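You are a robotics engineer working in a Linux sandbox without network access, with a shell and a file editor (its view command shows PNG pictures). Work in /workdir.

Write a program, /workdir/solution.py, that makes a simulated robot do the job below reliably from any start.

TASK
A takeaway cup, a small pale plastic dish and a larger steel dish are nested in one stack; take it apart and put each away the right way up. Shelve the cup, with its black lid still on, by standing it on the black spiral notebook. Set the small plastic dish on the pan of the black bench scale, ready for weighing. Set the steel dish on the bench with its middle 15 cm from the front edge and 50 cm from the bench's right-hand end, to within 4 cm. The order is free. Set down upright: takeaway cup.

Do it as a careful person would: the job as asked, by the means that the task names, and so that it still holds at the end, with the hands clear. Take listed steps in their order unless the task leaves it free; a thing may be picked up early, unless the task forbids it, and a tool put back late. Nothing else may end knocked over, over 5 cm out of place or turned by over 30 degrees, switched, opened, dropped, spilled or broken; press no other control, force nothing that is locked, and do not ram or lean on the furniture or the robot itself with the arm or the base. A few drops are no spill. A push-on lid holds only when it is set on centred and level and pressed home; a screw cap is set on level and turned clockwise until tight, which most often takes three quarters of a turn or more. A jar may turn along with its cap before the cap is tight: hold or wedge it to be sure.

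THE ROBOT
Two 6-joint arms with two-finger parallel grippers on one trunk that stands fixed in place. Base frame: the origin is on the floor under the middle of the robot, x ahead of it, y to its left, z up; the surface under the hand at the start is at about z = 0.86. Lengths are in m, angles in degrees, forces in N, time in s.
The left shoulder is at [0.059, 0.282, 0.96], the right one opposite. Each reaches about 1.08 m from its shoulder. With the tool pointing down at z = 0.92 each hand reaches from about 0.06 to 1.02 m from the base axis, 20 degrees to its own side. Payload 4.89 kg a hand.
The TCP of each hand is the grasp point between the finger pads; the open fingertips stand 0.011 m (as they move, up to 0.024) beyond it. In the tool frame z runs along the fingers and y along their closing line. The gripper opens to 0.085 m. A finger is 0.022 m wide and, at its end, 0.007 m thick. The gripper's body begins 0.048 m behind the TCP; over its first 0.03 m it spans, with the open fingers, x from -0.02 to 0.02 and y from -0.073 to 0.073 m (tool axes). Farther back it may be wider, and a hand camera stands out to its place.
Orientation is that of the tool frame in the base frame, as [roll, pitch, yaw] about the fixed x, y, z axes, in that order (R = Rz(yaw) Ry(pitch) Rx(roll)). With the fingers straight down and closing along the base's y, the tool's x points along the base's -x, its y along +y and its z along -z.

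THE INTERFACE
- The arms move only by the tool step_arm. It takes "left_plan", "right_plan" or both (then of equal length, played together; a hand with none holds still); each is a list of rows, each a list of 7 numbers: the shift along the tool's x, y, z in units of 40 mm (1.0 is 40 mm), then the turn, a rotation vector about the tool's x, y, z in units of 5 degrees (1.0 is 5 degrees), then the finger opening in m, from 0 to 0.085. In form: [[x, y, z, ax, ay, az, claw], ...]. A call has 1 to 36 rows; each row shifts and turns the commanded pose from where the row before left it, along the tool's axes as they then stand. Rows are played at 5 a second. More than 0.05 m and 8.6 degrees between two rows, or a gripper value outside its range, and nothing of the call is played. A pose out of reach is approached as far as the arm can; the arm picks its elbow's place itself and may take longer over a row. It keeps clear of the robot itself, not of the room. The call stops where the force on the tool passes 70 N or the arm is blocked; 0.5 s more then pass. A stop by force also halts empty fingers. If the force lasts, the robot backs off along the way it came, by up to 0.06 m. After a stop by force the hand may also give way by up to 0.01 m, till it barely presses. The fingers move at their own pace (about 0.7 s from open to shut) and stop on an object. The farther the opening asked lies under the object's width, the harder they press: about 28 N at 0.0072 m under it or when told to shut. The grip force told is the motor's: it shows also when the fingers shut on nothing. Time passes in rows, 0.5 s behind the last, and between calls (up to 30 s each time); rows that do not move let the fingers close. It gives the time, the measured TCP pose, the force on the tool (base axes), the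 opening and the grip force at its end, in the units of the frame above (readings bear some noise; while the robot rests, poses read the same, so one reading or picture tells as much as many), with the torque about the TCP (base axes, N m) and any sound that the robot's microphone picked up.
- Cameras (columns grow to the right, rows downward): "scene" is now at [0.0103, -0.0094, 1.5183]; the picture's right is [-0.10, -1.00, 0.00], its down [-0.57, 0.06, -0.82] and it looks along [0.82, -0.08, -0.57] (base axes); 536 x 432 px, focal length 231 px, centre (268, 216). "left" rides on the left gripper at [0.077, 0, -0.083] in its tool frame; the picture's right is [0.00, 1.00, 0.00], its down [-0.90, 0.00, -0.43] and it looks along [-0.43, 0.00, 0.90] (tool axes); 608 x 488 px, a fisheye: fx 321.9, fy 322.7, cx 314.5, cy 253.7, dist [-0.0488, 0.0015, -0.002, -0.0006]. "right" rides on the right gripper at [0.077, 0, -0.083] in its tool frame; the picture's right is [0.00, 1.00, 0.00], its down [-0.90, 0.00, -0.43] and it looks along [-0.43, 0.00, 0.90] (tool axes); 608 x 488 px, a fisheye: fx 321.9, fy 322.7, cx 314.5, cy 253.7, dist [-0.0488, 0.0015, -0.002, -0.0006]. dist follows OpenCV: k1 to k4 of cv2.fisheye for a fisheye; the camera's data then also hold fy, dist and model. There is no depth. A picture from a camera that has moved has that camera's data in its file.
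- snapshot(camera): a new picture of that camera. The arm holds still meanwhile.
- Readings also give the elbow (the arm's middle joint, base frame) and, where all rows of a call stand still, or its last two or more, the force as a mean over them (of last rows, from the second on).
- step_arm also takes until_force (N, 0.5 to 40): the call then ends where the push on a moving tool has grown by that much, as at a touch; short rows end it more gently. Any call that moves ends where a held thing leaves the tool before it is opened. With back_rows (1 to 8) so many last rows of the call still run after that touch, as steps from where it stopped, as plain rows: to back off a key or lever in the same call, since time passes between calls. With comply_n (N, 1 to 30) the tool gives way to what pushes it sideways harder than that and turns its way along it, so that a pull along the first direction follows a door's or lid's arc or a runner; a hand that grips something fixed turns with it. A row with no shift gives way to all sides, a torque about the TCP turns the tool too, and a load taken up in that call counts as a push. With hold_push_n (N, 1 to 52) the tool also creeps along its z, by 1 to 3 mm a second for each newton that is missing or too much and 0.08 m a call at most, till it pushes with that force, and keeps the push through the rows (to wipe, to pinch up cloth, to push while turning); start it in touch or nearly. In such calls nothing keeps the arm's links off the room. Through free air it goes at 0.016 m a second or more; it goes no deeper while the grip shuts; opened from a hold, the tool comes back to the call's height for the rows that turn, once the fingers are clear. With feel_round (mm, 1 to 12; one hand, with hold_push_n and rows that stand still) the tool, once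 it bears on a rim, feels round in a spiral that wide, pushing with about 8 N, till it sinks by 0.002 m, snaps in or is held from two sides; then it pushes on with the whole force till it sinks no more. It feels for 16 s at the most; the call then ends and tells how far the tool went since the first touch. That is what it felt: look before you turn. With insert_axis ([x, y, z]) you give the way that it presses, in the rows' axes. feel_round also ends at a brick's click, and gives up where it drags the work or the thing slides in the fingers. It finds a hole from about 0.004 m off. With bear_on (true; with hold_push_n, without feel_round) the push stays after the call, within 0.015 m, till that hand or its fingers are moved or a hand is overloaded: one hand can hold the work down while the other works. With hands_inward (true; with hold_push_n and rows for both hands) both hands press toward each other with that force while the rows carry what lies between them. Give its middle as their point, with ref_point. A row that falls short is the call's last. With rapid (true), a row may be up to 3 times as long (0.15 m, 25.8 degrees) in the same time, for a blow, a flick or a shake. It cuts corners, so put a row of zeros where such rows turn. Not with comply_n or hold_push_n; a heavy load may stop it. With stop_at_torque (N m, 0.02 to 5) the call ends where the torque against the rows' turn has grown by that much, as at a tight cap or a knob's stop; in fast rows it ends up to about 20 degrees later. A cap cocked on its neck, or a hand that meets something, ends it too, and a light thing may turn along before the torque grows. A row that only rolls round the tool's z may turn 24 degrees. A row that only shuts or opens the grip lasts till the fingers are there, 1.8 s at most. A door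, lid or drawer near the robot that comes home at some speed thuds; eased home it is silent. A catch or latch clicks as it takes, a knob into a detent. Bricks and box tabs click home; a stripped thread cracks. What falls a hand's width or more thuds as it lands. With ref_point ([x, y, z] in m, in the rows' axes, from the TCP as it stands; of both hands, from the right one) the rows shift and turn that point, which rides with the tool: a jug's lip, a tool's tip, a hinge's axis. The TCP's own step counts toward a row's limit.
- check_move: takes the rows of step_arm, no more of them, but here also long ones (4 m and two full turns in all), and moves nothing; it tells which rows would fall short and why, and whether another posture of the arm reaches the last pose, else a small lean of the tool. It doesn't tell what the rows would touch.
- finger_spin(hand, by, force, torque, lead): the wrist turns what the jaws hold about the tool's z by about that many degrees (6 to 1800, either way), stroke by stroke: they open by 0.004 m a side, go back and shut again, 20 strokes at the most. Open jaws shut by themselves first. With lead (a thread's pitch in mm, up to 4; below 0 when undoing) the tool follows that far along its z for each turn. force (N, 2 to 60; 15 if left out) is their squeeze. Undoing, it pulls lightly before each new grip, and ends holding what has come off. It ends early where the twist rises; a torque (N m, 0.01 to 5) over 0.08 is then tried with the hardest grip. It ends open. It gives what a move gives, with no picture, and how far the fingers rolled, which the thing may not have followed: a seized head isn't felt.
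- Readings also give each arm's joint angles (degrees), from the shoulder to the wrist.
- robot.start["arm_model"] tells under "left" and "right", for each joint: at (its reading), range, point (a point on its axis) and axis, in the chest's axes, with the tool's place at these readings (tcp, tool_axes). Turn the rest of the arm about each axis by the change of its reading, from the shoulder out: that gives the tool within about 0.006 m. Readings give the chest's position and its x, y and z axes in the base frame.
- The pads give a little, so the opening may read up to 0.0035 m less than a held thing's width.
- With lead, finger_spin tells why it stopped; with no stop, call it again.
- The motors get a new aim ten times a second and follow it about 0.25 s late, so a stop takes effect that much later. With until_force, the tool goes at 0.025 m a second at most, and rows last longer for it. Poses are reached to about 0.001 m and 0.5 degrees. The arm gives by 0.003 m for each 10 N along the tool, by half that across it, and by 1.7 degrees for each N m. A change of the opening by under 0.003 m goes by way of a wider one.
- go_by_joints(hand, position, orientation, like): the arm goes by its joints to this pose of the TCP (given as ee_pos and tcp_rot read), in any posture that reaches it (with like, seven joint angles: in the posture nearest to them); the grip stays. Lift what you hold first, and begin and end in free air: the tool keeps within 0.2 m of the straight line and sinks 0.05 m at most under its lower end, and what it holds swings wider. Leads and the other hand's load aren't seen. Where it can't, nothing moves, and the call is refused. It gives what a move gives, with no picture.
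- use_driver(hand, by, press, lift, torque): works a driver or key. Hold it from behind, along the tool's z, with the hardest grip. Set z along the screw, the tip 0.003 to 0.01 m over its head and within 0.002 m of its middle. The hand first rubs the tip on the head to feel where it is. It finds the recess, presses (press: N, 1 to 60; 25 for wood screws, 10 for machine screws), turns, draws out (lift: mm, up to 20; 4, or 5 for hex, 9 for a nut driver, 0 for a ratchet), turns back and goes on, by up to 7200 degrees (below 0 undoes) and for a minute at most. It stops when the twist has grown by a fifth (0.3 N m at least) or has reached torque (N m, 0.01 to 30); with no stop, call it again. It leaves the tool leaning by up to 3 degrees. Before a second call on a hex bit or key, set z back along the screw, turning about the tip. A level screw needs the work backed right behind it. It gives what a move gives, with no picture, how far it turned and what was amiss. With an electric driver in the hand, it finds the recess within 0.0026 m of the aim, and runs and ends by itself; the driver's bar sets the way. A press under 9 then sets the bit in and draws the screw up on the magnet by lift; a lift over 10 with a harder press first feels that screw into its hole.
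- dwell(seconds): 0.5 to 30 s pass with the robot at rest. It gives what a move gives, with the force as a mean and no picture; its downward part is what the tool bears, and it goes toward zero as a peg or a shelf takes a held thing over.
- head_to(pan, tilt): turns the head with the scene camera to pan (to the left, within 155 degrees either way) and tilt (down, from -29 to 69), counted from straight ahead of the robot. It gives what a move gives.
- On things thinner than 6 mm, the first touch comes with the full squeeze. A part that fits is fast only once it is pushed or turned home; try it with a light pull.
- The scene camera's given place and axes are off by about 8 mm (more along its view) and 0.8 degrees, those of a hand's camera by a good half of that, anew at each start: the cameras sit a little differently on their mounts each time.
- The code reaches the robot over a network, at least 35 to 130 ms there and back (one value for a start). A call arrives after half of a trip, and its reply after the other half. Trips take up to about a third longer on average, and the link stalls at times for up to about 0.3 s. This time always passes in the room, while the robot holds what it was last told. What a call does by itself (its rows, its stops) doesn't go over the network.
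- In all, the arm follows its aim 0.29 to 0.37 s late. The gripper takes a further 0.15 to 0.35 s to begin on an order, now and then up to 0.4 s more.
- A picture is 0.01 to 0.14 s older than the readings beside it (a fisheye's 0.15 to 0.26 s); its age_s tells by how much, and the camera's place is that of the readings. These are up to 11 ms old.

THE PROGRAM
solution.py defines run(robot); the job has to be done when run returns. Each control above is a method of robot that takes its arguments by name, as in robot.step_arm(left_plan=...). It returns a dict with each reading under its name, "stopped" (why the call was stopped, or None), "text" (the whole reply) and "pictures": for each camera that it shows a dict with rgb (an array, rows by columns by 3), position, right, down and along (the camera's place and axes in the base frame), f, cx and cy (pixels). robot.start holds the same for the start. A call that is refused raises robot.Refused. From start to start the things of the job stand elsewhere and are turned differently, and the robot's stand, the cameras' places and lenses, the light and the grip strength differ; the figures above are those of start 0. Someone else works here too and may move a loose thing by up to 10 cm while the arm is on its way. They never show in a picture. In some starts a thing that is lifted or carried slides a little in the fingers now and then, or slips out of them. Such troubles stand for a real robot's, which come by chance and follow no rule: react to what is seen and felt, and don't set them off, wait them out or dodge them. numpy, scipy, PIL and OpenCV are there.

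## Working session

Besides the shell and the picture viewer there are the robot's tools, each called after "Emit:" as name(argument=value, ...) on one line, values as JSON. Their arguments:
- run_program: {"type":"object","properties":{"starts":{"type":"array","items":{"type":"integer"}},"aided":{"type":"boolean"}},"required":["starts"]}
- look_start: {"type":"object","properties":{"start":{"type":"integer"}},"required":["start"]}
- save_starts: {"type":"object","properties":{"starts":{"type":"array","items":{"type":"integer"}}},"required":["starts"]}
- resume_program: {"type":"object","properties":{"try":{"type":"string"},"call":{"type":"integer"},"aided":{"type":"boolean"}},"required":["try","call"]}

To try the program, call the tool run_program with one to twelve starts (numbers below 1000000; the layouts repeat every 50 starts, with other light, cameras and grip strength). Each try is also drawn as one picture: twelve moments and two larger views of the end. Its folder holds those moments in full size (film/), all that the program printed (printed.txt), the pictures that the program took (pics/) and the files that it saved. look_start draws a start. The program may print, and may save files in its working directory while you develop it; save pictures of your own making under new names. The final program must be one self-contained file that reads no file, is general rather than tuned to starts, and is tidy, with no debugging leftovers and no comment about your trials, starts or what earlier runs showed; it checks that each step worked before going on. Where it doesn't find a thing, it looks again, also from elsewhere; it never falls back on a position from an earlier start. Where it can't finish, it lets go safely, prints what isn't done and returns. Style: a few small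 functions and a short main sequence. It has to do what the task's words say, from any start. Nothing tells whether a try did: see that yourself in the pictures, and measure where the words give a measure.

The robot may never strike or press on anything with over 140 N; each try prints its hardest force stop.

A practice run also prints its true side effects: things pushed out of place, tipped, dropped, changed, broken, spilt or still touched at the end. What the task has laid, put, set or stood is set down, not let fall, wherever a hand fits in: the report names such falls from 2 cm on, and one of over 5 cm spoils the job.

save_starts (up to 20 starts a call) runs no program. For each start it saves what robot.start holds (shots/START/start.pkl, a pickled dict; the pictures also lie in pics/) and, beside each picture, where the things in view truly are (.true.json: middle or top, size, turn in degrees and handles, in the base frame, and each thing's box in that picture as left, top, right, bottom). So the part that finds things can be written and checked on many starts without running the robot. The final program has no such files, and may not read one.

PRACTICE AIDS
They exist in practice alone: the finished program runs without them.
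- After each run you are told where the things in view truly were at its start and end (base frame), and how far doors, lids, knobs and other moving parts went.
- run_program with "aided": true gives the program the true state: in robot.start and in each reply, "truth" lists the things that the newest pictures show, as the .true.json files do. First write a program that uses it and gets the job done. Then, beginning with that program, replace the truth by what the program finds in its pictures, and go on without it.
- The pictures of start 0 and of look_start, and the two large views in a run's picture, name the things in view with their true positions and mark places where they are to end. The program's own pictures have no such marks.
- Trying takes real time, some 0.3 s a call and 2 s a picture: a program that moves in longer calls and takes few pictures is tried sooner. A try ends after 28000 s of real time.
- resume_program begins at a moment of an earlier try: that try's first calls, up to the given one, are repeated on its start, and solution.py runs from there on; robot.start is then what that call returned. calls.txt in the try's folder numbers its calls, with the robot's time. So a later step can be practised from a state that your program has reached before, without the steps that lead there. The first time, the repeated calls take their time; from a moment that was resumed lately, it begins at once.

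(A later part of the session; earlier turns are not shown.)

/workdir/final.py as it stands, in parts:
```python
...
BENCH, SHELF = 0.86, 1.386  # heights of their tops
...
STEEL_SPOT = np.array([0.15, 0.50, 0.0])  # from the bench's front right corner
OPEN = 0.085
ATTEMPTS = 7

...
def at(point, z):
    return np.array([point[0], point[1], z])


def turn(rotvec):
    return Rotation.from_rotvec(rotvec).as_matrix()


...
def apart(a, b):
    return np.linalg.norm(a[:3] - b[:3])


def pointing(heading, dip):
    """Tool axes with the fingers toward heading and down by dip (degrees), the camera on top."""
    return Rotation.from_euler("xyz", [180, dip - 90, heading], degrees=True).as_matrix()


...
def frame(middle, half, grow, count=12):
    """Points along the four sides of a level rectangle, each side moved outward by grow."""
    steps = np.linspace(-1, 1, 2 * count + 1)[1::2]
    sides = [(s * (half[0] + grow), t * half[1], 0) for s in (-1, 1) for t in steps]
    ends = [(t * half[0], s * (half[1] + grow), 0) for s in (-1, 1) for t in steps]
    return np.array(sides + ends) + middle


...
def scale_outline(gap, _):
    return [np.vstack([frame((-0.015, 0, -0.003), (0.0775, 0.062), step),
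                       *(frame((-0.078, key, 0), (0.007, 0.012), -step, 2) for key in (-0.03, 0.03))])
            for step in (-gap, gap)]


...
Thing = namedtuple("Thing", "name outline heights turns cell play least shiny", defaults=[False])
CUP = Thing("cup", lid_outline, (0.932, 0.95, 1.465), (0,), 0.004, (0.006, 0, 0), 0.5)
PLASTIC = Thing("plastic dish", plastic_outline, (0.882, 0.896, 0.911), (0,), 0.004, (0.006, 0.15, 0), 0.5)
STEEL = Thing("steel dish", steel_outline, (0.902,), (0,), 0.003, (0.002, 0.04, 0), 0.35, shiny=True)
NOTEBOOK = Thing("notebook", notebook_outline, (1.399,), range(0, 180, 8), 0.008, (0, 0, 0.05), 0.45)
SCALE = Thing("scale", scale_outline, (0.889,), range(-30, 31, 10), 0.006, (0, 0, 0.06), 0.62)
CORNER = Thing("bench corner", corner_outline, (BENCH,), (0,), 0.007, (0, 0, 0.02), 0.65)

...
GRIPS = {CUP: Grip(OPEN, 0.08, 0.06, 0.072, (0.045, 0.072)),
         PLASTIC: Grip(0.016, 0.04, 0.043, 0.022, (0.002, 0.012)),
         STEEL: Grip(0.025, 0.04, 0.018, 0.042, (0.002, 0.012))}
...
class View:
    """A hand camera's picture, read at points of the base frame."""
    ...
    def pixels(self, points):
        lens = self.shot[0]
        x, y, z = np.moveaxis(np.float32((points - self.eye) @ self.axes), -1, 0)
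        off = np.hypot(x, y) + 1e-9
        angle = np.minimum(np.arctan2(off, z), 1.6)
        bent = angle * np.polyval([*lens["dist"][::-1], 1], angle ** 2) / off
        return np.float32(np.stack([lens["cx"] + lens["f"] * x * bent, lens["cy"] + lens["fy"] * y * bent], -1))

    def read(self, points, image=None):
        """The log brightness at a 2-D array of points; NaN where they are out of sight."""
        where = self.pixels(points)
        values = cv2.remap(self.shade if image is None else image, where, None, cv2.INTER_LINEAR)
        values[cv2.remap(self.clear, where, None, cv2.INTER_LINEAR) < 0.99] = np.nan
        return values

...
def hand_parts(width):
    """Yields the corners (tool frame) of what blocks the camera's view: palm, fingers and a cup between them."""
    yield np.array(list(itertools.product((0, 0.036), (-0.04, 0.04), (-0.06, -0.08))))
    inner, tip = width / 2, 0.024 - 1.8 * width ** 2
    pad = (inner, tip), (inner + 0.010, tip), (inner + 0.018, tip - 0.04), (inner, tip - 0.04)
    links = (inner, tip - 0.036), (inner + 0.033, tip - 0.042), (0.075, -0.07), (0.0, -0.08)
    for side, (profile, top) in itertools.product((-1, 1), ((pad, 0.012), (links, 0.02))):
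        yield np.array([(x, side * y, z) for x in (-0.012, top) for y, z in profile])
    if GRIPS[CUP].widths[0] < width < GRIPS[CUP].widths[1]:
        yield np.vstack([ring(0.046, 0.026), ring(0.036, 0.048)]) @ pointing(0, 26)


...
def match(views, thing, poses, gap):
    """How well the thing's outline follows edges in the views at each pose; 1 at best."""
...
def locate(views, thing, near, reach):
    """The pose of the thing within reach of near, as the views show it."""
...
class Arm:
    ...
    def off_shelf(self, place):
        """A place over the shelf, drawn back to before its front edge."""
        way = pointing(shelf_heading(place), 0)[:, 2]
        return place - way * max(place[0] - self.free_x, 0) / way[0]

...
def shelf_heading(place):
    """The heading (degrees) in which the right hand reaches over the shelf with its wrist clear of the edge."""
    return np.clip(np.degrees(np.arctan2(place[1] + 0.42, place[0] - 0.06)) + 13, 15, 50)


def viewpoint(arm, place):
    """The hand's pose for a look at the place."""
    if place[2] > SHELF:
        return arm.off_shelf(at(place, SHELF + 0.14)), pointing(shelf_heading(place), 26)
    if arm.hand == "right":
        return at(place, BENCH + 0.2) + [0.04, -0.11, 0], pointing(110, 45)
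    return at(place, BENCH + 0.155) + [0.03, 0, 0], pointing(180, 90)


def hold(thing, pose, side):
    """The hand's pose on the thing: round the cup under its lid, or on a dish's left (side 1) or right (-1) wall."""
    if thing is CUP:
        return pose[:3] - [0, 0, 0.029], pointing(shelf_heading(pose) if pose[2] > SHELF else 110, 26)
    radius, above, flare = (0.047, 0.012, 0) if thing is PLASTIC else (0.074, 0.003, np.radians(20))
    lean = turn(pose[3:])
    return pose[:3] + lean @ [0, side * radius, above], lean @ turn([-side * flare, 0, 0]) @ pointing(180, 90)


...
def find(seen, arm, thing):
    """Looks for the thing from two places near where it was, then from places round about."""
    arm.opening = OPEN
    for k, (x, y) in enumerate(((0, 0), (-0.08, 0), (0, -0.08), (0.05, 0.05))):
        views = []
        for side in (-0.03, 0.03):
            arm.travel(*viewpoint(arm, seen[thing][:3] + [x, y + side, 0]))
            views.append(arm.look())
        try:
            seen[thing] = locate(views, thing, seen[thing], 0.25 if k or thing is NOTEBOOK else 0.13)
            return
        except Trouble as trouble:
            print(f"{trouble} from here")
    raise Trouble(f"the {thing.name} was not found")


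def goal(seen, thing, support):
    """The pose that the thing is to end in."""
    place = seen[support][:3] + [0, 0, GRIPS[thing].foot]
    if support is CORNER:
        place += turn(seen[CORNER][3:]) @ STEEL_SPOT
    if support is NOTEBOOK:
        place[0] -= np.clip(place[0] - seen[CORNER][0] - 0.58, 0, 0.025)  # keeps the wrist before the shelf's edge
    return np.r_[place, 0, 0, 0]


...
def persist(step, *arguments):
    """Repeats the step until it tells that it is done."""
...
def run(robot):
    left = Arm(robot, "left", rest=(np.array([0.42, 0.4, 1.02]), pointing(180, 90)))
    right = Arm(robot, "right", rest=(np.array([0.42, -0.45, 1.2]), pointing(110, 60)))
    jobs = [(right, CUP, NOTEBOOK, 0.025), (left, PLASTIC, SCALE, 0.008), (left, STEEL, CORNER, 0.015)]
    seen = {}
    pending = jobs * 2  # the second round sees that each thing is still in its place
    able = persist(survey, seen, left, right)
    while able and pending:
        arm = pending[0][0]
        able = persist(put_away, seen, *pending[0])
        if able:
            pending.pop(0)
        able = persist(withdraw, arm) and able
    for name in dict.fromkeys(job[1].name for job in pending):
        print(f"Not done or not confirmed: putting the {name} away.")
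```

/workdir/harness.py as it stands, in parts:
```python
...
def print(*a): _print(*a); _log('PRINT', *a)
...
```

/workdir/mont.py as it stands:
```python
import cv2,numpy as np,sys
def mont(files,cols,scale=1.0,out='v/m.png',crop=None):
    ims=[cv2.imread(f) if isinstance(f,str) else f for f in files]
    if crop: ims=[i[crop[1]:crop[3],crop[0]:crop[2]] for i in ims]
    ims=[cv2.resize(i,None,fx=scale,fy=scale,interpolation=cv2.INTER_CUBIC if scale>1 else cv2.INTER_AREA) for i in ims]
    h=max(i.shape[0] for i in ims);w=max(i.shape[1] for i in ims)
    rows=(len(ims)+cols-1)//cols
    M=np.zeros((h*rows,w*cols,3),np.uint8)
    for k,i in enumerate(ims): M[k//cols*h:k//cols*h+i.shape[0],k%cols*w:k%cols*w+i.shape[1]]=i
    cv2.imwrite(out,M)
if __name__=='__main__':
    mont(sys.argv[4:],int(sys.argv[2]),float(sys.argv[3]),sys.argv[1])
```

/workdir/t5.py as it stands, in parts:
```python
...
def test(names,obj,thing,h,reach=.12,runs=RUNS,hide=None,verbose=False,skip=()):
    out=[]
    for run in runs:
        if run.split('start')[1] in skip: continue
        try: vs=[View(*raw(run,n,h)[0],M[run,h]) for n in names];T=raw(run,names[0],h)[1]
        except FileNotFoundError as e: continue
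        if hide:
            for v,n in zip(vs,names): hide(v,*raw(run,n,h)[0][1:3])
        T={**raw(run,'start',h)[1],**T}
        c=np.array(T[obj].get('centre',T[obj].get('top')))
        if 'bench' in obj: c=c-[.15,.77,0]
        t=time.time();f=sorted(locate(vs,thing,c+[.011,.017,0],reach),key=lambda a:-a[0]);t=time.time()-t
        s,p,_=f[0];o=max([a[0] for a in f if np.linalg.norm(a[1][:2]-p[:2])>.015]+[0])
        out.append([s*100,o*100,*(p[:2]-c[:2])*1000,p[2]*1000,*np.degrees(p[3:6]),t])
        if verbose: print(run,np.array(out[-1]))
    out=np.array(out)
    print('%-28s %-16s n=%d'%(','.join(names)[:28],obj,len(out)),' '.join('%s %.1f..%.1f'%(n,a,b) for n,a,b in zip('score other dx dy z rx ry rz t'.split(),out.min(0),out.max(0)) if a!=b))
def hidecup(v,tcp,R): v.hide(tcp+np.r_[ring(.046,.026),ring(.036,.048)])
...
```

```bash
cd /workdir; for s in 7 19 30; do echo == $s; grep "LOC\|PRINT" runs/007_start$s/log.txt | cut -c1-140; done; grep -B12 -A3 "PRINT the fingers" runs/007_start7/log.txt | cut -c1-220
```

```text
== 7
LOC cup nv 5 score 0.79 other 0.26 [ 0.3505 -0.0696  0.9507  0.      0.      0.    ] err 0.5 0.4 2.7s
LOC bench_corner nv 5 score 0.96 other 0.00 [ 0.2005 -0.3626  0.86    0.      0.     -0.0087] err 0.5 7.4 0.6s
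LOC scale nv 5 score 0.77 other 0.00 [0.7049 0.1916 0.889  0.     0.     0.0013] err -0.1 1.6 1.6s
LOC notebook nv 2 score 0.82 other 0.50 [ 0.7211 -0.2016  1.399   0.      0.      2.717 ] err 0.1 -2.6 0.9s
LOC cup nv 2 score 0.78 other 0.36 [ 0.3508 -0.0699  0.9511  0.      0.      0.    ] err 0.8 0.1 0.3s
LOC cup nv 1 score 0.85 other 0.60 [ 0.351  -0.0706  0.9491  0.      0.      0.    ] err 1.0 -0.6 0.1s
LOC notebook nv 1 score 0.93 other 0.62 [ 0.7201 -0.2011  1.399   0.      0.      2.7181] err -0.9 -2.1 0.2s
LOC notebook nv 2 score 0.83 other 0.00 [ 0.7178 -0.204   1.399   0.      0.      2.655 ] err -3.2 -5.0 1.0s
LOC cup nv 2 score 0.57 other 0.31 [ 0.722  -0.2025  1.4732  0.      0.      0.    ] err -3.0 -4.5 0.3s
LOC scale nv 2 score 0.73 other 0.47 [0.7051 0.1906 0.889  0.     0.     0.0031] err 0.1 0.6 0.3s
LOC plastic_dish nv 2 score 0.97 other 0.25 [ 0.3485 -0.0684  0.8952 -0.0247 -0.0433  0.    ] err -1.5 1.6 0.4s
LOC plastic_dish nv 1 score 0.96 other 0.67 [ 0.3491 -0.0691  0.8956  0.0035 -0.0052  0.    ] err -0.9 0.9 0.1s
PRINT the fingers met something on their way to the plastic dish
LOC scale nv 2 score 0.73 other 0.46 [0.7052 0.1904 0.889  0.     0.     0.0032] err 0.2 0.4 0.3s
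LOC plastic_dish nv 2 score 0.96 other 0.22 [ 0.3485 -0.0677  0.8954  0.0124 -0.0355  0.    ] err -1.5 1.3 0.4s
LOC plastic_dish nv 1 score 0.95 other 0.73 [ 0.3495 -0.0675  0.8943  0.0392  0.005   0.    ] err -0.5 1.5 0.1s
LOC scale nv 1 score 0.62 other 0.47 [0.7025 0.1904 0.889  0.     0.     0.0058] err -2.5 0.4 0.2s
LOC scale nv 2 score 0.64 other 0.45 [0.7045 0.1907 0.889  0.     0.     0.0049] err -0.5 0.7 0.3s
LOC plastic_dish nv 2 score 0.95 other 0.19 [ 0.7     0.1908  0.909   0.0018 -0.0634  0.    ] err -1.0 0.8 0.4s
LOC steel_dish nv 2 score 0.82 other 0.00 [ 0.3488 -0.0681  0.9024  0.0009 -0.005   0.    ] err -1.2 0.9 0.4s
LOC steel_dish nv 1 score 0.59 other 0.00 [ 0.3486 -0.0664  0.9008 -0.0104  0.0138  0.    ] err -1.4 2.6 0.1s
LOC steel_dish nv 2 score 0.82 other 0.00 [ 0.3531  0.1372  0.9025 -0.0019 -0.0035  0.    ] err -0.9 1.2 0.4s
LOC notebook nv 2 score 0.77 other 0.00 [ 0.7214 -0.2018  1.399   0.      0.      2.7187] err 0.4 -2.8 0.9s
LOC cup nv 2 score 0.57 other 0.32 [ 0.7255 -0.1971  1.4698  0.      0.      0.    ] err 0.5 0.9 0.3s
LOC scale nv 2 score 0.69 other 0.47 [ 0.7047  0.191   0.889   0.      0.     -0.0073] err -0.3 1.0 0.3s
LOC plastic_dish nv 2 score 0.95 other 0.29 [ 0.7002  0.1909  0.91    0.0097 -0.0253  0.    ] err -0.8 0.9 0.4s
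LOC steel_dish nv 2 score 0.82 other 0.00 [ 0.3533  0.1376  0.9028 -0.0041  0.0015  0.    ] err -0.7 1.6 0.3s
== 19
LOC cup nv 5 score 0.85 other 0.28 [ 0.3499 -0.1197  0.9509  0.      0.      0.    ] err -0.1 0.3 2.6s
LOC bench_corner nv 5 score 0.90 other 0.00 [ 0.2042 -0.4136  0.86    0.      0.      0.002 ] err 4.2 6.4 0.6s
LOC scale nv 5 score 0.82 other 0.00 [0.7054 0.1411 0.889  0.     0.     0.0013] err 0.4 1.1 1.7s
LOC notebook nv 2 score 0.96 other 0.00 [ 0.8138 -0.2179  1.399   0.      0.      0.0019] err -0.2 -1.9 0.9s
LOC cup nv 2 score 0.82 other 0.37 [ 0.35   -0.1203  0.9506  0.      0.      0.    ] err 0.0 -0.3 0.4s
LOC cup nv 1 score 0.81 other 0.57 [ 0.3507 -0.1208  0.9502  0.      0.      0.    ] err 0.7 -0.8 0.1s
LOC notebook nv 1 score 0.93 other 0.00 [ 0.8103 -0.2159  1.399   0.      0.     -0.0187] err -3.7 0.1 0.2s
LOC notebook nv 2 score 0.72 other 0.00 [ 0.8127 -0.2201  1.399   0.      0.     -0.0155] err -1.3 -4.1 0.9s
LOC cup nv 2 score 0.58 other 0.33 [ 0.7832 -0.2184  1.4727  0.      0.      0.    ] err -3.8 -4.4 0.3s
LOC scale nv 2 score 0.69 other 0.47 [ 0.7051  0.1397  0.889   0.      0.     -0.0078] err 0.1 -0.3 0.3s
LOC plastic_dish nv 2 score 0.96 other 0.40 [ 0.349  -0.1197  0.895   0.0087 -0.0254  0.    ] err -1.0 0.3 0.4s
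LOC plastic_dish nv 1 score 0.97 other 0.73 [ 0.3485 -0.1203  0.8945  0.0048 -0.03    0.    ] err -1.5 -0.3 0.1s
LOC scale nv 1 score 0.72 other 0.44 [0.7035 0.1434 0.889  0.     0.     0.0237] err -1.5 3.4 0.1s
LOC scale nv 2 score 0.68 other 0.46 [ 0.7055  0.1403  0.889   0.      0.     -0.0054] err 0.5 0.3 0.3s
LOC plastic_dish nv 2 score 0.95 other 0.18 [ 0.7025  0.1426  0.9098  0.0017 -0.0109  0.    ] err -0.5 -0.4 0.3s
LOC steel_dish nv 2 score 0.82 other 0.00 [ 0.3492 -0.1192  0.9024 -0.013  -0.0113  0.    ] err -0.8 0.8 0.3s
LOC steel_dish nv 1 score 0.61 other 0.00 [ 0.349  -0.1199  0.9009  0.0035 -0.0025  0.    ] err -1.0 0.1 0.1s
LOC steel_dish nv 2 score 0.80 other 0.00 [0.3534 0.0861 0.9019 0.0087 0.0074 0.    ] err -0.6 0.1 0.3s
LOC notebook nv 2 score 0.78 other 0.00 [ 0.8136 -0.2196  1.399   0.      0.     -0.0177] err -0.4 -3.6 0.8s
LOC cup nv 2 score 0.59 other 0.34 [ 0.782  -0.2183  1.4727  0.      0.      0.    ] err -5.0 -4.3 0.3s
LOC scale nv 2 score 0.67 other 0.46 [0.7053 0.1398 0.889  0.     0.     0.0018] err 0.3 -0.2 0.3s
LOC plastic_dish nv 2 score 0.95 other 0.18 [ 0.7024  0.1426  0.9102 -0.006  -0.005   0.    ] err -0.6 -0.4 0.4s
LOC steel_dish nv 2 score 0.82 other 0.00 [ 0.3537  0.0869  0.9025 -0.0199  0.0067  0.    ] err -0.3 0.9 0.4s
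== 30
LOC cup nv 5 score 0.76 other 0.25 [ 0.3996 -0.0705  0.9507  0.      0.      0.    ] err -0.4 -0.5 2.7s
LOC bench_corner nv 5 score 0.93 other 0.00 [ 0.2511 -0.3641  0.86    0.      0.     -0.0012] err 1.1 5.9 0.6s
LOC scale nv 5 score 0.81 other 0.34 [0.7553 0.1899 0.889  0.     0.     0.0031] err 0.3 -0.1 1.6s
LOC notebook nv 2 score 0.86 other 0.00 [ 0.8233 -0.0867  1.399   0.      0.      2.5452] err 0.3 0.3 0.9s
LOC cup nv 2 score 0.72 other 0.34 [ 0.3993 -0.0706  0.9511  0.      0.      0.    ] err -0.7 -0.6 0.4s
LOC cup nv 1 score 0.82 other 0.61 [ 0.3994 -0.0701  0.9493  0.      0.      0.    ] err -0.6 -0.1 0.1s
LOC notebook nv 1 score 0.92 other 0.75 [ 0.8238 -0.0862  1.399   0.      0.      2.5442] err 0.8 0.8 0.2s
LOC notebook nv 2 score 0.81 other 0.00 [ 0.8236 -0.086   1.399   0.      0.      2.5415] err 0.6 1.0 0.9s
LOC cup nv 2 score 0.48 other 0.28 [ 0.8221 -0.0896  1.4713  0.      0.      0.    ] err -2.9 -4.6 0.3s
PRINT the cup is not to be seen from here
LOC cup nv 2 score 0.57 other 0.26 [ 0.8195 -0.0893  1.4728  0.      0.      0.    ] err -5.5 -4.3 0.6s
LOC scale nv 2 score 0.65 other 0.46 [0.7563 0.1892 0.889  0.     0.     0.0037] err 1.3 -0.8 0.3s
LOC plastic_dish nv 2 score 0.97 other 0.19 [ 0.3994 -0.0704  0.8961  0.0179 -0.0369  0.    ] err -0.6 -0.4 0.4s
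LOC plastic_dish nv 1 score 0.98 other 0.55 [ 0.3999 -0.0698  0.8964 -0.0015  0.0086  0.    ] err -0.1 0.2 0.1s
LOC scale nv 1 score 0.72 other 0.45 [0.7548 0.1928 0.889  0.     0.     0.043 ] err -0.2 2.8 0.2s
LOC scale nv 2 score 0.63 other 0.45 [0.7563 0.1891 0.889  0.     0.     0.0036] err 1.3 -0.9 0.2s
LOC plastic_dish nv 2 score 0.95 other 0.21 [ 0.7546  0.1928  0.9108  0.0162 -0.0101  0.    ] err -0.4 -0.2 0.4s
LOC steel_dish nv 2 score 0.83 other 0.00 [ 0.3998 -0.0701  0.9026 -0.003  -0.0027  0.    ] err -0.2 -0.1 0.4s
LOC steel_dish nv 1 score 0.70 other 0.00 [ 0.3999 -0.0735  0.9006  0.0103 -0.005   0.    ] err -0.1 -3.5 0.1s
PRINT stopped in row 9 (left hand): the held thing left the tool; the commanded pose is now the measured one
LOC steel_dish nv 2 score 0.69 other 0.00 [ 0.4013 -0.0402  0.9024  0.0109  0.0388  0.    ] err 1.3 0.8 0.3s
LOC steel_dish nv 1 score 0.68 other 0.00 [ 0.4015 -0.0414  0.8986  0.0543  0.0042  0.    ] err 1.5 -0.4 0.1s
LOC steel_dish nv 2 score 0.81 other 0.00 [ 0.4038  0.1358  0.903  -0.0014  0.0115  0.    ] err -0.2 -0.2 0.4s
LOC notebook nv 2 score 0.84 other 0.00 [ 0.8236 -0.0869  1.399   0.      0.      2.5465] err 0.6 0.1 0.8s
LOC cup nv 2 score 0.49 other 0.30 [ 0.8199 -0.0909  1.4724  0.      0.      0.    ] err -5.1 -5.9 0.3s
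PRINT the cup is not to be seen from here
LOC cup nv 2 score 0.55 other 0.31 [ 0.8218 -0.0878  1.4713  0.      0.      0.    ] err -3.2 -2.8 0.5s
LOC scale nv 2 score 0.61 other 0.45 [0.7561 0.1892 0.889  0.     0.     0.0021] err 1.1 -0.8 0.3s
PRINT the scale is not to be seen from here
LOC scale nv 2 score 0.81 other 0.47 [ 0.7523  0.189   0.889   0.      0.     -0.0006] err -2.7 -1.0 0.8s
LOC plastic_dish nv 2 score 0.95 other 0.22 [ 0.7546  0.1932  0.9109  0.0012 -0.0034  0.    ] err -0.4 0.2 0.4s
LOC steel_dish nv 2 score 0.80 other 0.00 [0.4038 0.1348 0.9025 0.0282 0.0185 0.    ] err -0.2 -1.2 0.4s
#55 left n 6  t 119.8 [0.7346, 0.2208, 1.0162] [179.9, 0.0, 179.9] F [-0.8, 0.8, -0.2] w 0.0852 0.1 q [5.5, 29.0, 0.0, 71.8, 100.8, 90.1, 5.5] 
LOC scale nv 2 score 0.73 other 0.47 [0.7051 0.1906 0.889  0.     0.     0.0031] err 0.1 0.6 0.3s
#57 left n 20  t 124.9 [0.3824, -0.1003, 1.0142] [-179.7, 0.1, 180.0] F [-0.1, -0.4, 0.4] w 0.0852 0.0 q [45.5, 16.5, 0.0, 90.1, 106.8, 89.9, 45.5] 
#59 left n 7  t 127.1 [0.3797, -0.0393, 1.0162] [180.0, -0.3, -179.5] F [0.4, -0.8, -0.2] w 0.0852 0.0 q [41.2, 9.6, 0.0, 98.3, 107.7, 89.8, 41.7] 
LOC plastic_dish nv 2 score 0.97 other 0.25 [ 0.3485 -0.0684  0.8952 -0.0247 -0.0433  0.    ] err -1.5 1.6 0.4s
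#61 left n 7  t 129.7 [0.3469, -0.0202, 0.9453] [-178.7, 2.5, 179.8] F [0.6, -0.1, -0.4] w 0.0166 0.0 q [42.5, 8.0, 0.0, 112.4, 123.2, 90.7, 42.2] 
LOC plastic_dish nv 1 score 0.96 other 0.67 [ 0.3491 -0.0691  0.8956  0.0035 -0.0052  0.    ] err -0.9 0.9 0.1s
#63 left n 8 U t 132.2 [0.3471, -0.0214, 0.9149] [-178.7, 2.5, 179.8] F [-0.2, -0.5, -0.2] w 0.0166 0.0 q [42.6, 10.6, 0.0, 114.6, 127.9, 90.7, 42.3] stopped in row 8 (left hand): the force on the tool changed by as much
      * mint dish [0.35, -0.069, 0.885] -90.0 0 [0.874, 0.896]
      * steel parts dish [0.35, -0.069, 0.881] -90.0 0 [0.86, 0.902]
#64 left n 5  t 133.9 [0.3472, -0.0216, 0.9151] [-178.7, 2.5, 179.8] F [0.0, 0.0, 0.0] w 0.0166 0.0 q [42.5, 10.6, 0.0, 114.6, 127.9, 90.7, 42.3] 
#65 left n 6  t 135.8 [0.3455, -0.0188, 0.9549] [-178.7, 2.5, 179.8] F [0.4, 0.8, -0.3] w 0.0166 0.0 q [42.5, 7.1, 0.0, 111.9, 121.8, 90.7, 42.2] 
PRINT the fingers met something on their way to the plastic dish
#66 left n 19  t 140.3 [0.735, 0.159, 1.0161] [-179.8, 0.4, 180.0] F [0.7, -0.2, 0.4] w 0.0852 0.1 q [10.4, 31.6, 0.0, 67.8, 99.8, 89.9, 10.4] 
#68 left n 7  t 142.5 [0.7359, 0.2221, 1.0153] [-179.9, -0.1, 180.0] F [0.4, 0.3, -0.4] w 0.0852 0.1 q [5.3, 29.2, 0.0, 71.7, 100.7, 89.9, 5.3] 
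LOC scale nv 2 score 0.73 other 0.46 [0.7052 0.1904 0.889  0.     0.     0.0032] err 0.2 0.4 0.3s
```

```bash
cd /workdir && cat > rec.py <<'EOF'
import pickle,glob,cv2,numpy as np,final as F,time
from mont import mont
np.set_printoptions(precision=1,suppress=True,linewidth=200)
TH={t.name:t for t in (F.CUP,F.PLASTIC,F.STEEL,F.NOTEBOOK,F.SCALE,F.CORNER)}
def load(f):
    d=pickle.load(open(f,'rb'));h='right' if d['thing'] in('cup','notebook','bench corner') else 'left'
    d['views']=[F.View({**s[0],'rgb':cv2.imdecode(s[0]['rgb'],1)},*s[1:],d['mounts'][h]) for s in d['shots']]
    T=d['truth'];d['c']=np.array(T.get('centre',T.get('top'))) if T else d['pose'][:3]
    return d
def draw(f,k=0,thing=None,pose=None):
    d=load(f);v=d['views'][k];t=thing or TH[d['thing']];p=d['pose'] if pose is None else pose
    im=v.shot[0]['rgb'][:,:,::-1].copy();im[v.clear==0]=im[v.clear==0]*[1,.6,.6]
    for pts,col in zip(t.outline(.6*t.cell,(p[:3]-v.eye)[None]),((0,0,255),(0,255,0))):
        for u,w in v.pixels(p[:3]+np.reshape(pts,(-1,3))@F.turn(p[3:]).T): cv2.circle(im,(int(round(u)),int(round(w))),0,col,-1)
    cv2.putText(im,f[5:],(5,20),0,.6,(0,255,255),1)
    return im
def score(files,thing,tag=''):
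    out=[]
    for f in files:
        d=load(f);S=[];r=F.refine
        def ref(*a): S.append(r(*a));return S[-1]
        F.refine=ref
        try: F.locate(d['views'],thing,d['near'],d['reach'])
        except F.Trouble: pass
        F.refine=r;S.sort(key=lambda a:-a[0]);s,p=S[0]
        out.append([s*100,100*max([a[0] for a in S if F.apart(a[1],p)>.015]+[0]),*(p[:2]-d['c'][:2])*1000,p[2]*1000,*np.degrees(p[3:5])])
    out=np.array(out);print(tag,'n=%d'%len(out),' '.join('%s %.1f..%.1f'%(n,a,b) for n,a,b in zip('score other dx dy z rx ry'.split(),out.min(0),out.max(0)) if a!=b));return out
EOF
cat > t9.py <<'EOF'
from rec import *
fs=sorted(glob.glob('runs/007*/loc*scale.pkl'))
for k in(.5,.6): score(fs,F.SCALE._replace(outline=lambda g,s:F.scale_outline(g*k,s)),k)
fs=[f for f in sorted(glob.glob('runs/007*/loc*cup.pkl')) if load(f)['pose'][2]>1.3]
nb=sorted(glob.glob('runs/007_start30/loc*notebook.pkl'))
mont([draw(fs[0])[40:284,160:464],draw(fs[2])[40:284,160:464],draw(fs[4])[40:284,160:464]],3,1.7,'v/a.png')
mont([draw(nb[0]),draw(nb[1]),draw(sorted(glob.glob('runs/007_start30/loc*cup.pkl'))[1])],3,.85,'v/b.png')
mont(['v/a.png','v/b.png'],1,1,'v/a.png')
EOF
python t9.py
```

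```text
0.5 n=17 score 62.2..89.4 other 0.0..46.5 dx -1.8..1.7 dy -1.0..1.5
0.6 n=17 score 63.5..83.4 other 0.0..46.9 dx -1.8..1.7 dy -1.0..1.5
```

View /workdir/v/a.png

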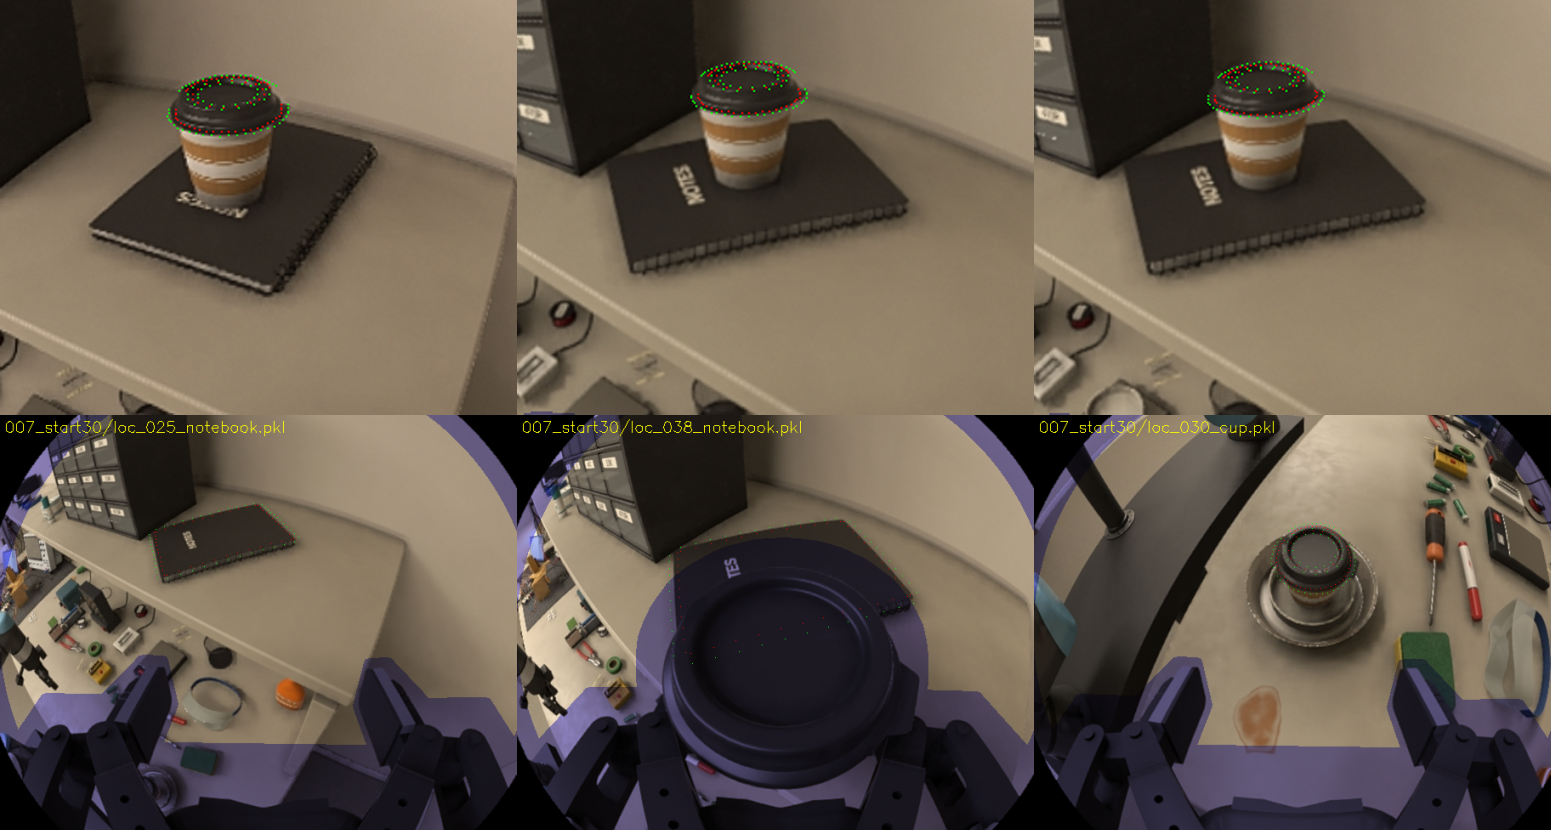

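```bash
cd /workdir && cat > t9.py <<'EOF'
from rec import *
fs=sorted(glob.glob('runs/007*/loc*scale.pkl'))
T=F.SCALE._replace(outline=lambda g,s:F.scale_outline(g*.5,s))
o=score(fs,T)
print([(f[9:24],round(a[0])) for f,a in zip(fs,o)])
k=np.argsort(o[:,0])
mont([draw(fs[k[0]],thing=T),draw(fs[k[1]],thing=T),draw(fs[k[-1]],thing=T)],3,1.3,'v/a.png',crop=(100,40,500,400))
EOF
python t9.py
```

```text
 n=17 score 62.2..89.4 other 0.0..46.5 dx -1.8..1.7 dy -1.0..1.5
[('start19/loc_020', 72), ('start19/loc_056', 89), ('start19/loc_069', 80), ('start19/loc_077', 67), ('start19/loc_116', 81), ('start30/loc_020', 70), ('start30/loc_060', 70), ('start30/loc_073', 76), ('start30/loc_081', 62), ('start30/loc_136', 67), ('start30/loc_140', 70), ('start7/loc_020_', 70), ('start7/loc_056_', 82), ('start7/loc_069_', 70), ('start7/loc_082_', 77), ('start7/loc_090_', 76), ('start7/loc_129_', 77)]
```

View /workdir/v/a.png

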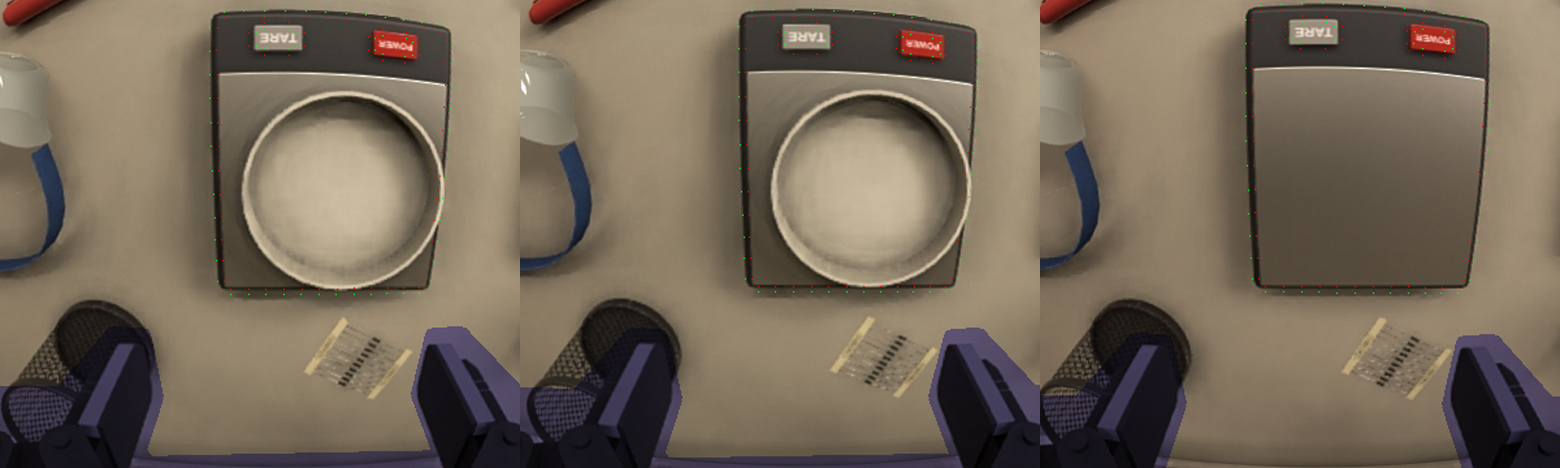

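```bash
cd /workdir && cat > t9.py <<'EOF'
from rec import *
fs=sorted(glob.glob('runs/007*/loc*scale.pkl'));fs=[f for f in fs if '_020_' not in f]
def mk(x0,x1,hy,bx,k):
    def o(gap,_):
        return [np.vstack([F.frame(((x0+x1)/2, 0, -0.003), ((x1-x0)/2, hy), step),*(F.frame((bx, key, 0), (0.007, 0.012), -step, 2) for key in (-0.03, 0.03))]) for step in (-gap*k, gap*k)]
    return o
for a in((-.0925,.06,.062,-.078,.5),(-.092,.06,.061,-.078,.5),(-.092,.06,.060,-.078,.5),(-.092,.06,.061,-.078,.6),(-.091,.06,.061,-.078,.5)): score(fs,F.SCALE._replace(outline=mk(*a)),a)
fs=sorted(glob.glob('runs/007*/loc*notebook.pkl'))
for h in((.105,.074),(.105,.0775),(.107,.0775),(.107,.076)): score(fs,F.NOTEBOOK._replace(outline=lambda gap,_:[F.frame(0,h,s) for s in(-gap,gap)]),h)
EOF
python t9.py
```

```text
(-0.0925, 0.06, 0.062, -0.078, 0.5) n=14 score 48.6..80.7 other 34.4..48.8 dx -2.3..2.9 dy -1.0..0.9
(-0.092, 0.06, 0.061, -0.078, 0.5) n=14 score 40.3..75.2 other 27.9..46.4 dx -121.0..2.3 dy -3.2..3.8
(-0.092, 0.06, 0.06, -0.078, 0.5) n=14 score 39.4..63.4 other 29.2..42.7 dx -121.0..2.5 dy -3.5..4.0
(-0.092, 0.06, 0.061, -0.078, 0.6) n=14 score 40.9..77.9 other 35.8..46.0 dx -120.6..2.7 dy -3.6..2.2
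(-0.091, 0.06, 0.061, -0.078, 0.5) n=14 score 40.4..64.9 other 34.9..46.5 dx -121.2..1.8 dy -3.0..3.9
(0.105, 0.074) n=12 score 71.7..96.4 other 0.0..74.9 dx -3.7..0.8 dy -5.0..1.0
(0.105, 0.0775) n=12 score 77.6..99.8 other 0.0..75.3 dx -6.8..-0.4 dy -9.1..0.5
(0.107, 0.0775) n=12 score 63.2..99.0 other 0.0..74.7 dx -7.7..-0.2 dy -8.7..0.4
(0.107, 0.076) n=12 score 60.3..99.0 other 0.0..85.7 dx -7.8..0.5 dy -8.7..3.2
```

```bash
cd /workdir && sed -i 's/^for a in.*/for a in((-.093,.062,.062,-.078,.5),(-.093,.063,.063,-.078,.5),(-.094,.063,.063,-.078,.5),(-.093,.063,.063,-.077,.5),(-.093,.064,.064,-.078,.5),(-.0925,.0625,.0625,-.0775,.5)): score(fs,F.SCALE._replace(outline=mk(*a)),a)/; /notebook.pkl/d; /^for h in/d' t9.py && python t9.py
```

```text
(-0.093, 0.062, 0.062, -0.078, 0.5) n=14 score 61.6..88.5 other 40.4..46.6 dx -3.3..0.7 dy -1.0..1.3
(-0.093, 0.063, 0.063, -0.078, 0.5) n=14 score 69.5..96.8 other 0.0..47.5 dx -3.2..0.3 dy -0.9..1.4
(-0.094, 0.063, 0.063, -0.078, 0.5) n=14 score 77.5..96.9 other 0.0..46.7 dx -2.2..0.8 dy -0.7..1.4
(-0.093, 0.063, 0.063, -0.077, 0.5) n=14 score 76.3..95.1 other 0.0..46.7 dx -3.4..0.2 dy -0.5..1.7
(-0.093, 0.064, 0.064, -0.078, 0.5) n=14 score 74.6..97.1 other 0.0..46.1 dx -3.2..0.2 dy -0.6..1.0
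(-0.0925, 0.0625, 0.0625, -0.0775, 0.5) n=14 score 66.4..92.5 other 39.4..47.3 dx -3.8..0.2 dy -0.8..1.1
```

```bash
cd /workdir && python - <<'EOF'
s=open('final.py').read()
def rep(a,b):
    global s
    assert s.count(a)>=1,a
    s=s.replace(a,b)
rep('''frame((-0.015, 0, -0.003), (0.0775, 0.062), step)''','''frame((-0.015, 0, -0.003), (0.0788, 0.0635), step)''')
rep('''for key in (-0.03, 0.03))])
            for step in (-gap, gap)]''','''for key in (-0.03, 0.03))])
            for step in (-gap / 2, gap / 2)]''')
rep('(0.006, 0, 0), 0.5)','(0.006, 0, 0), 0.42)')
rep('(0, 0, 0.06), 0.62)','(0, 0, 0.06), 0.57)')
rep('(0.047, 0.012, 0) if','(0.046, 0.012, 0) if')
rep("    lean = turn(pose[3:])\n","    lean = turn(pose[3:]) if np.linalg.norm(pose[3:]) > LEVEL else np.eye(3)\n")
rep("OPEN = 0.085\n","LEVEL = 0.1  # a dish seen to lean less (radians) stands level\nCUP_DIP = 27  # degrees that the fingers point downward when they hold the cup\nOPEN = 0.085\n")
rep("pointing(0, 26)","pointing(0, CUP_DIP)")
rep("else 110, 26)","else 110, CUP_DIP)")
rep('''def viewpoint(arm, place):
    """The hand's pose for a look at the place."""
    if place[2] > SHELF:
        return arm.off_shelf(at(place, SHELF + 0.14)), pointing(shelf_heading(place), 26)
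    if arm.hand == "right":
''','''def viewpoint(arm, thing, place):
    """The hand's pose for a look at the thing, if that is at the place."""
    if place[2] > SHELF:
        tool, above = pointing(shelf_heading(place), CUP_DIP), at(place, SHELF + 0.14)
        return (above - 0.18 * at(tool[:, 2], 0) if thing is CUP else arm.off_shelf(above)), tool
    if thing is CUP:
''')
rep("viewpoint(arm, seen","viewpoint(arm, thing, seen")
rep('''place[0] -= np.clip(place[0] - seen[CORNER][0] - 0.58, 0, 0.025)  # keeps the wrist before the shelf's edge''','''place[0] -= np.clip(place[0] - min(seen[CORNER][0] + 0.62, 0.89), 0, 0.03)  # its near part, if it lies far back''')
rep('''    able = persist(survey, seen, left, right)
    while able and pending:
        arm = pending[0][0]
        able = persist(put_away, seen, *pending[0])
        if able:
            pending.pop(0)
        able = persist(withdraw, arm) and able
    for name in dict.fromkeys(job[1].name for job in pending):
        print(f"Not done or not confirmed: putting the {name} away.")
''','''    if persist(survey, seen, left, right):
        for arm, thing, support, tolerance in jobs * 2:  # the second round sees that all is still in place
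            done[thing] = persist(put_away, seen, arm, thing, support, tolerance)
            still_nested = not done[thing] and apart(seen[thing], seen[STEEL]) < 0.08
            if not persist(withdraw, arm) or still_nested:
                break
    for thing in GRIPS:
        if not done.get(thing):
            print(f"Not done: the {thing.name} was not seen in its place.")
''')
rep('''    seen = {}
    pending = jobs * 2  # the second round sees that each thing is still in its place
''','''    seen, done = {}, {}
''')
open('final.py','w').write(s)
EOF
cat final.py harness.py > solution.py
cat > summ.py <<'EOF'
import sys,glob,re,collections,numpy as np
S=collections.defaultdict(list)
for pat in sys.argv[1:]:
  for r in sorted(glob.glob('runs/%s_*'%pat)):
    L=open(r+'/log.txt').read().split('\n')
    for l in L:
        m=re.match(r'LOC (\S+) nv (\d) score (\S+) other (\S+) \[(.*)\] (err (\S+) (\S+))?',l)
        if m:
            p=[float(v) for v in m[5].split()]
            S[m[1]+m[2]+('s' if p[2]>1.42 else '')].append([float(m[3]),float(m[4]),float(m[7] or 0),float(m[8] or 0),p[2]*1000,np.degrees(np.hypot(p[3],p[4]))])
    P=[l[6:60] for l in L if l.startswith('PRINT')]
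    W=[float(re.search(r' w (\S+)',l)[1]) for l in L if l.startswith('#') and ' right ' in l];W=[w for w in W if .04<w<.075]
    if P or (W and max(W)-min(W)>.0012): print(r,P,'cupw',max(W+[0]),min(W+[1]))
for k,v in sorted(S.items()):
    v=np.array(v);print('%-16s n=%3d'%(k,len(v)),' '.join('%s %.2f..%.2f'%(n,a,b) for n,a,b in zip('score other dx dy z lean'.split(),v.min(0),v.max(0)) if a!=b))
EOF
```

```text
(no output)
```

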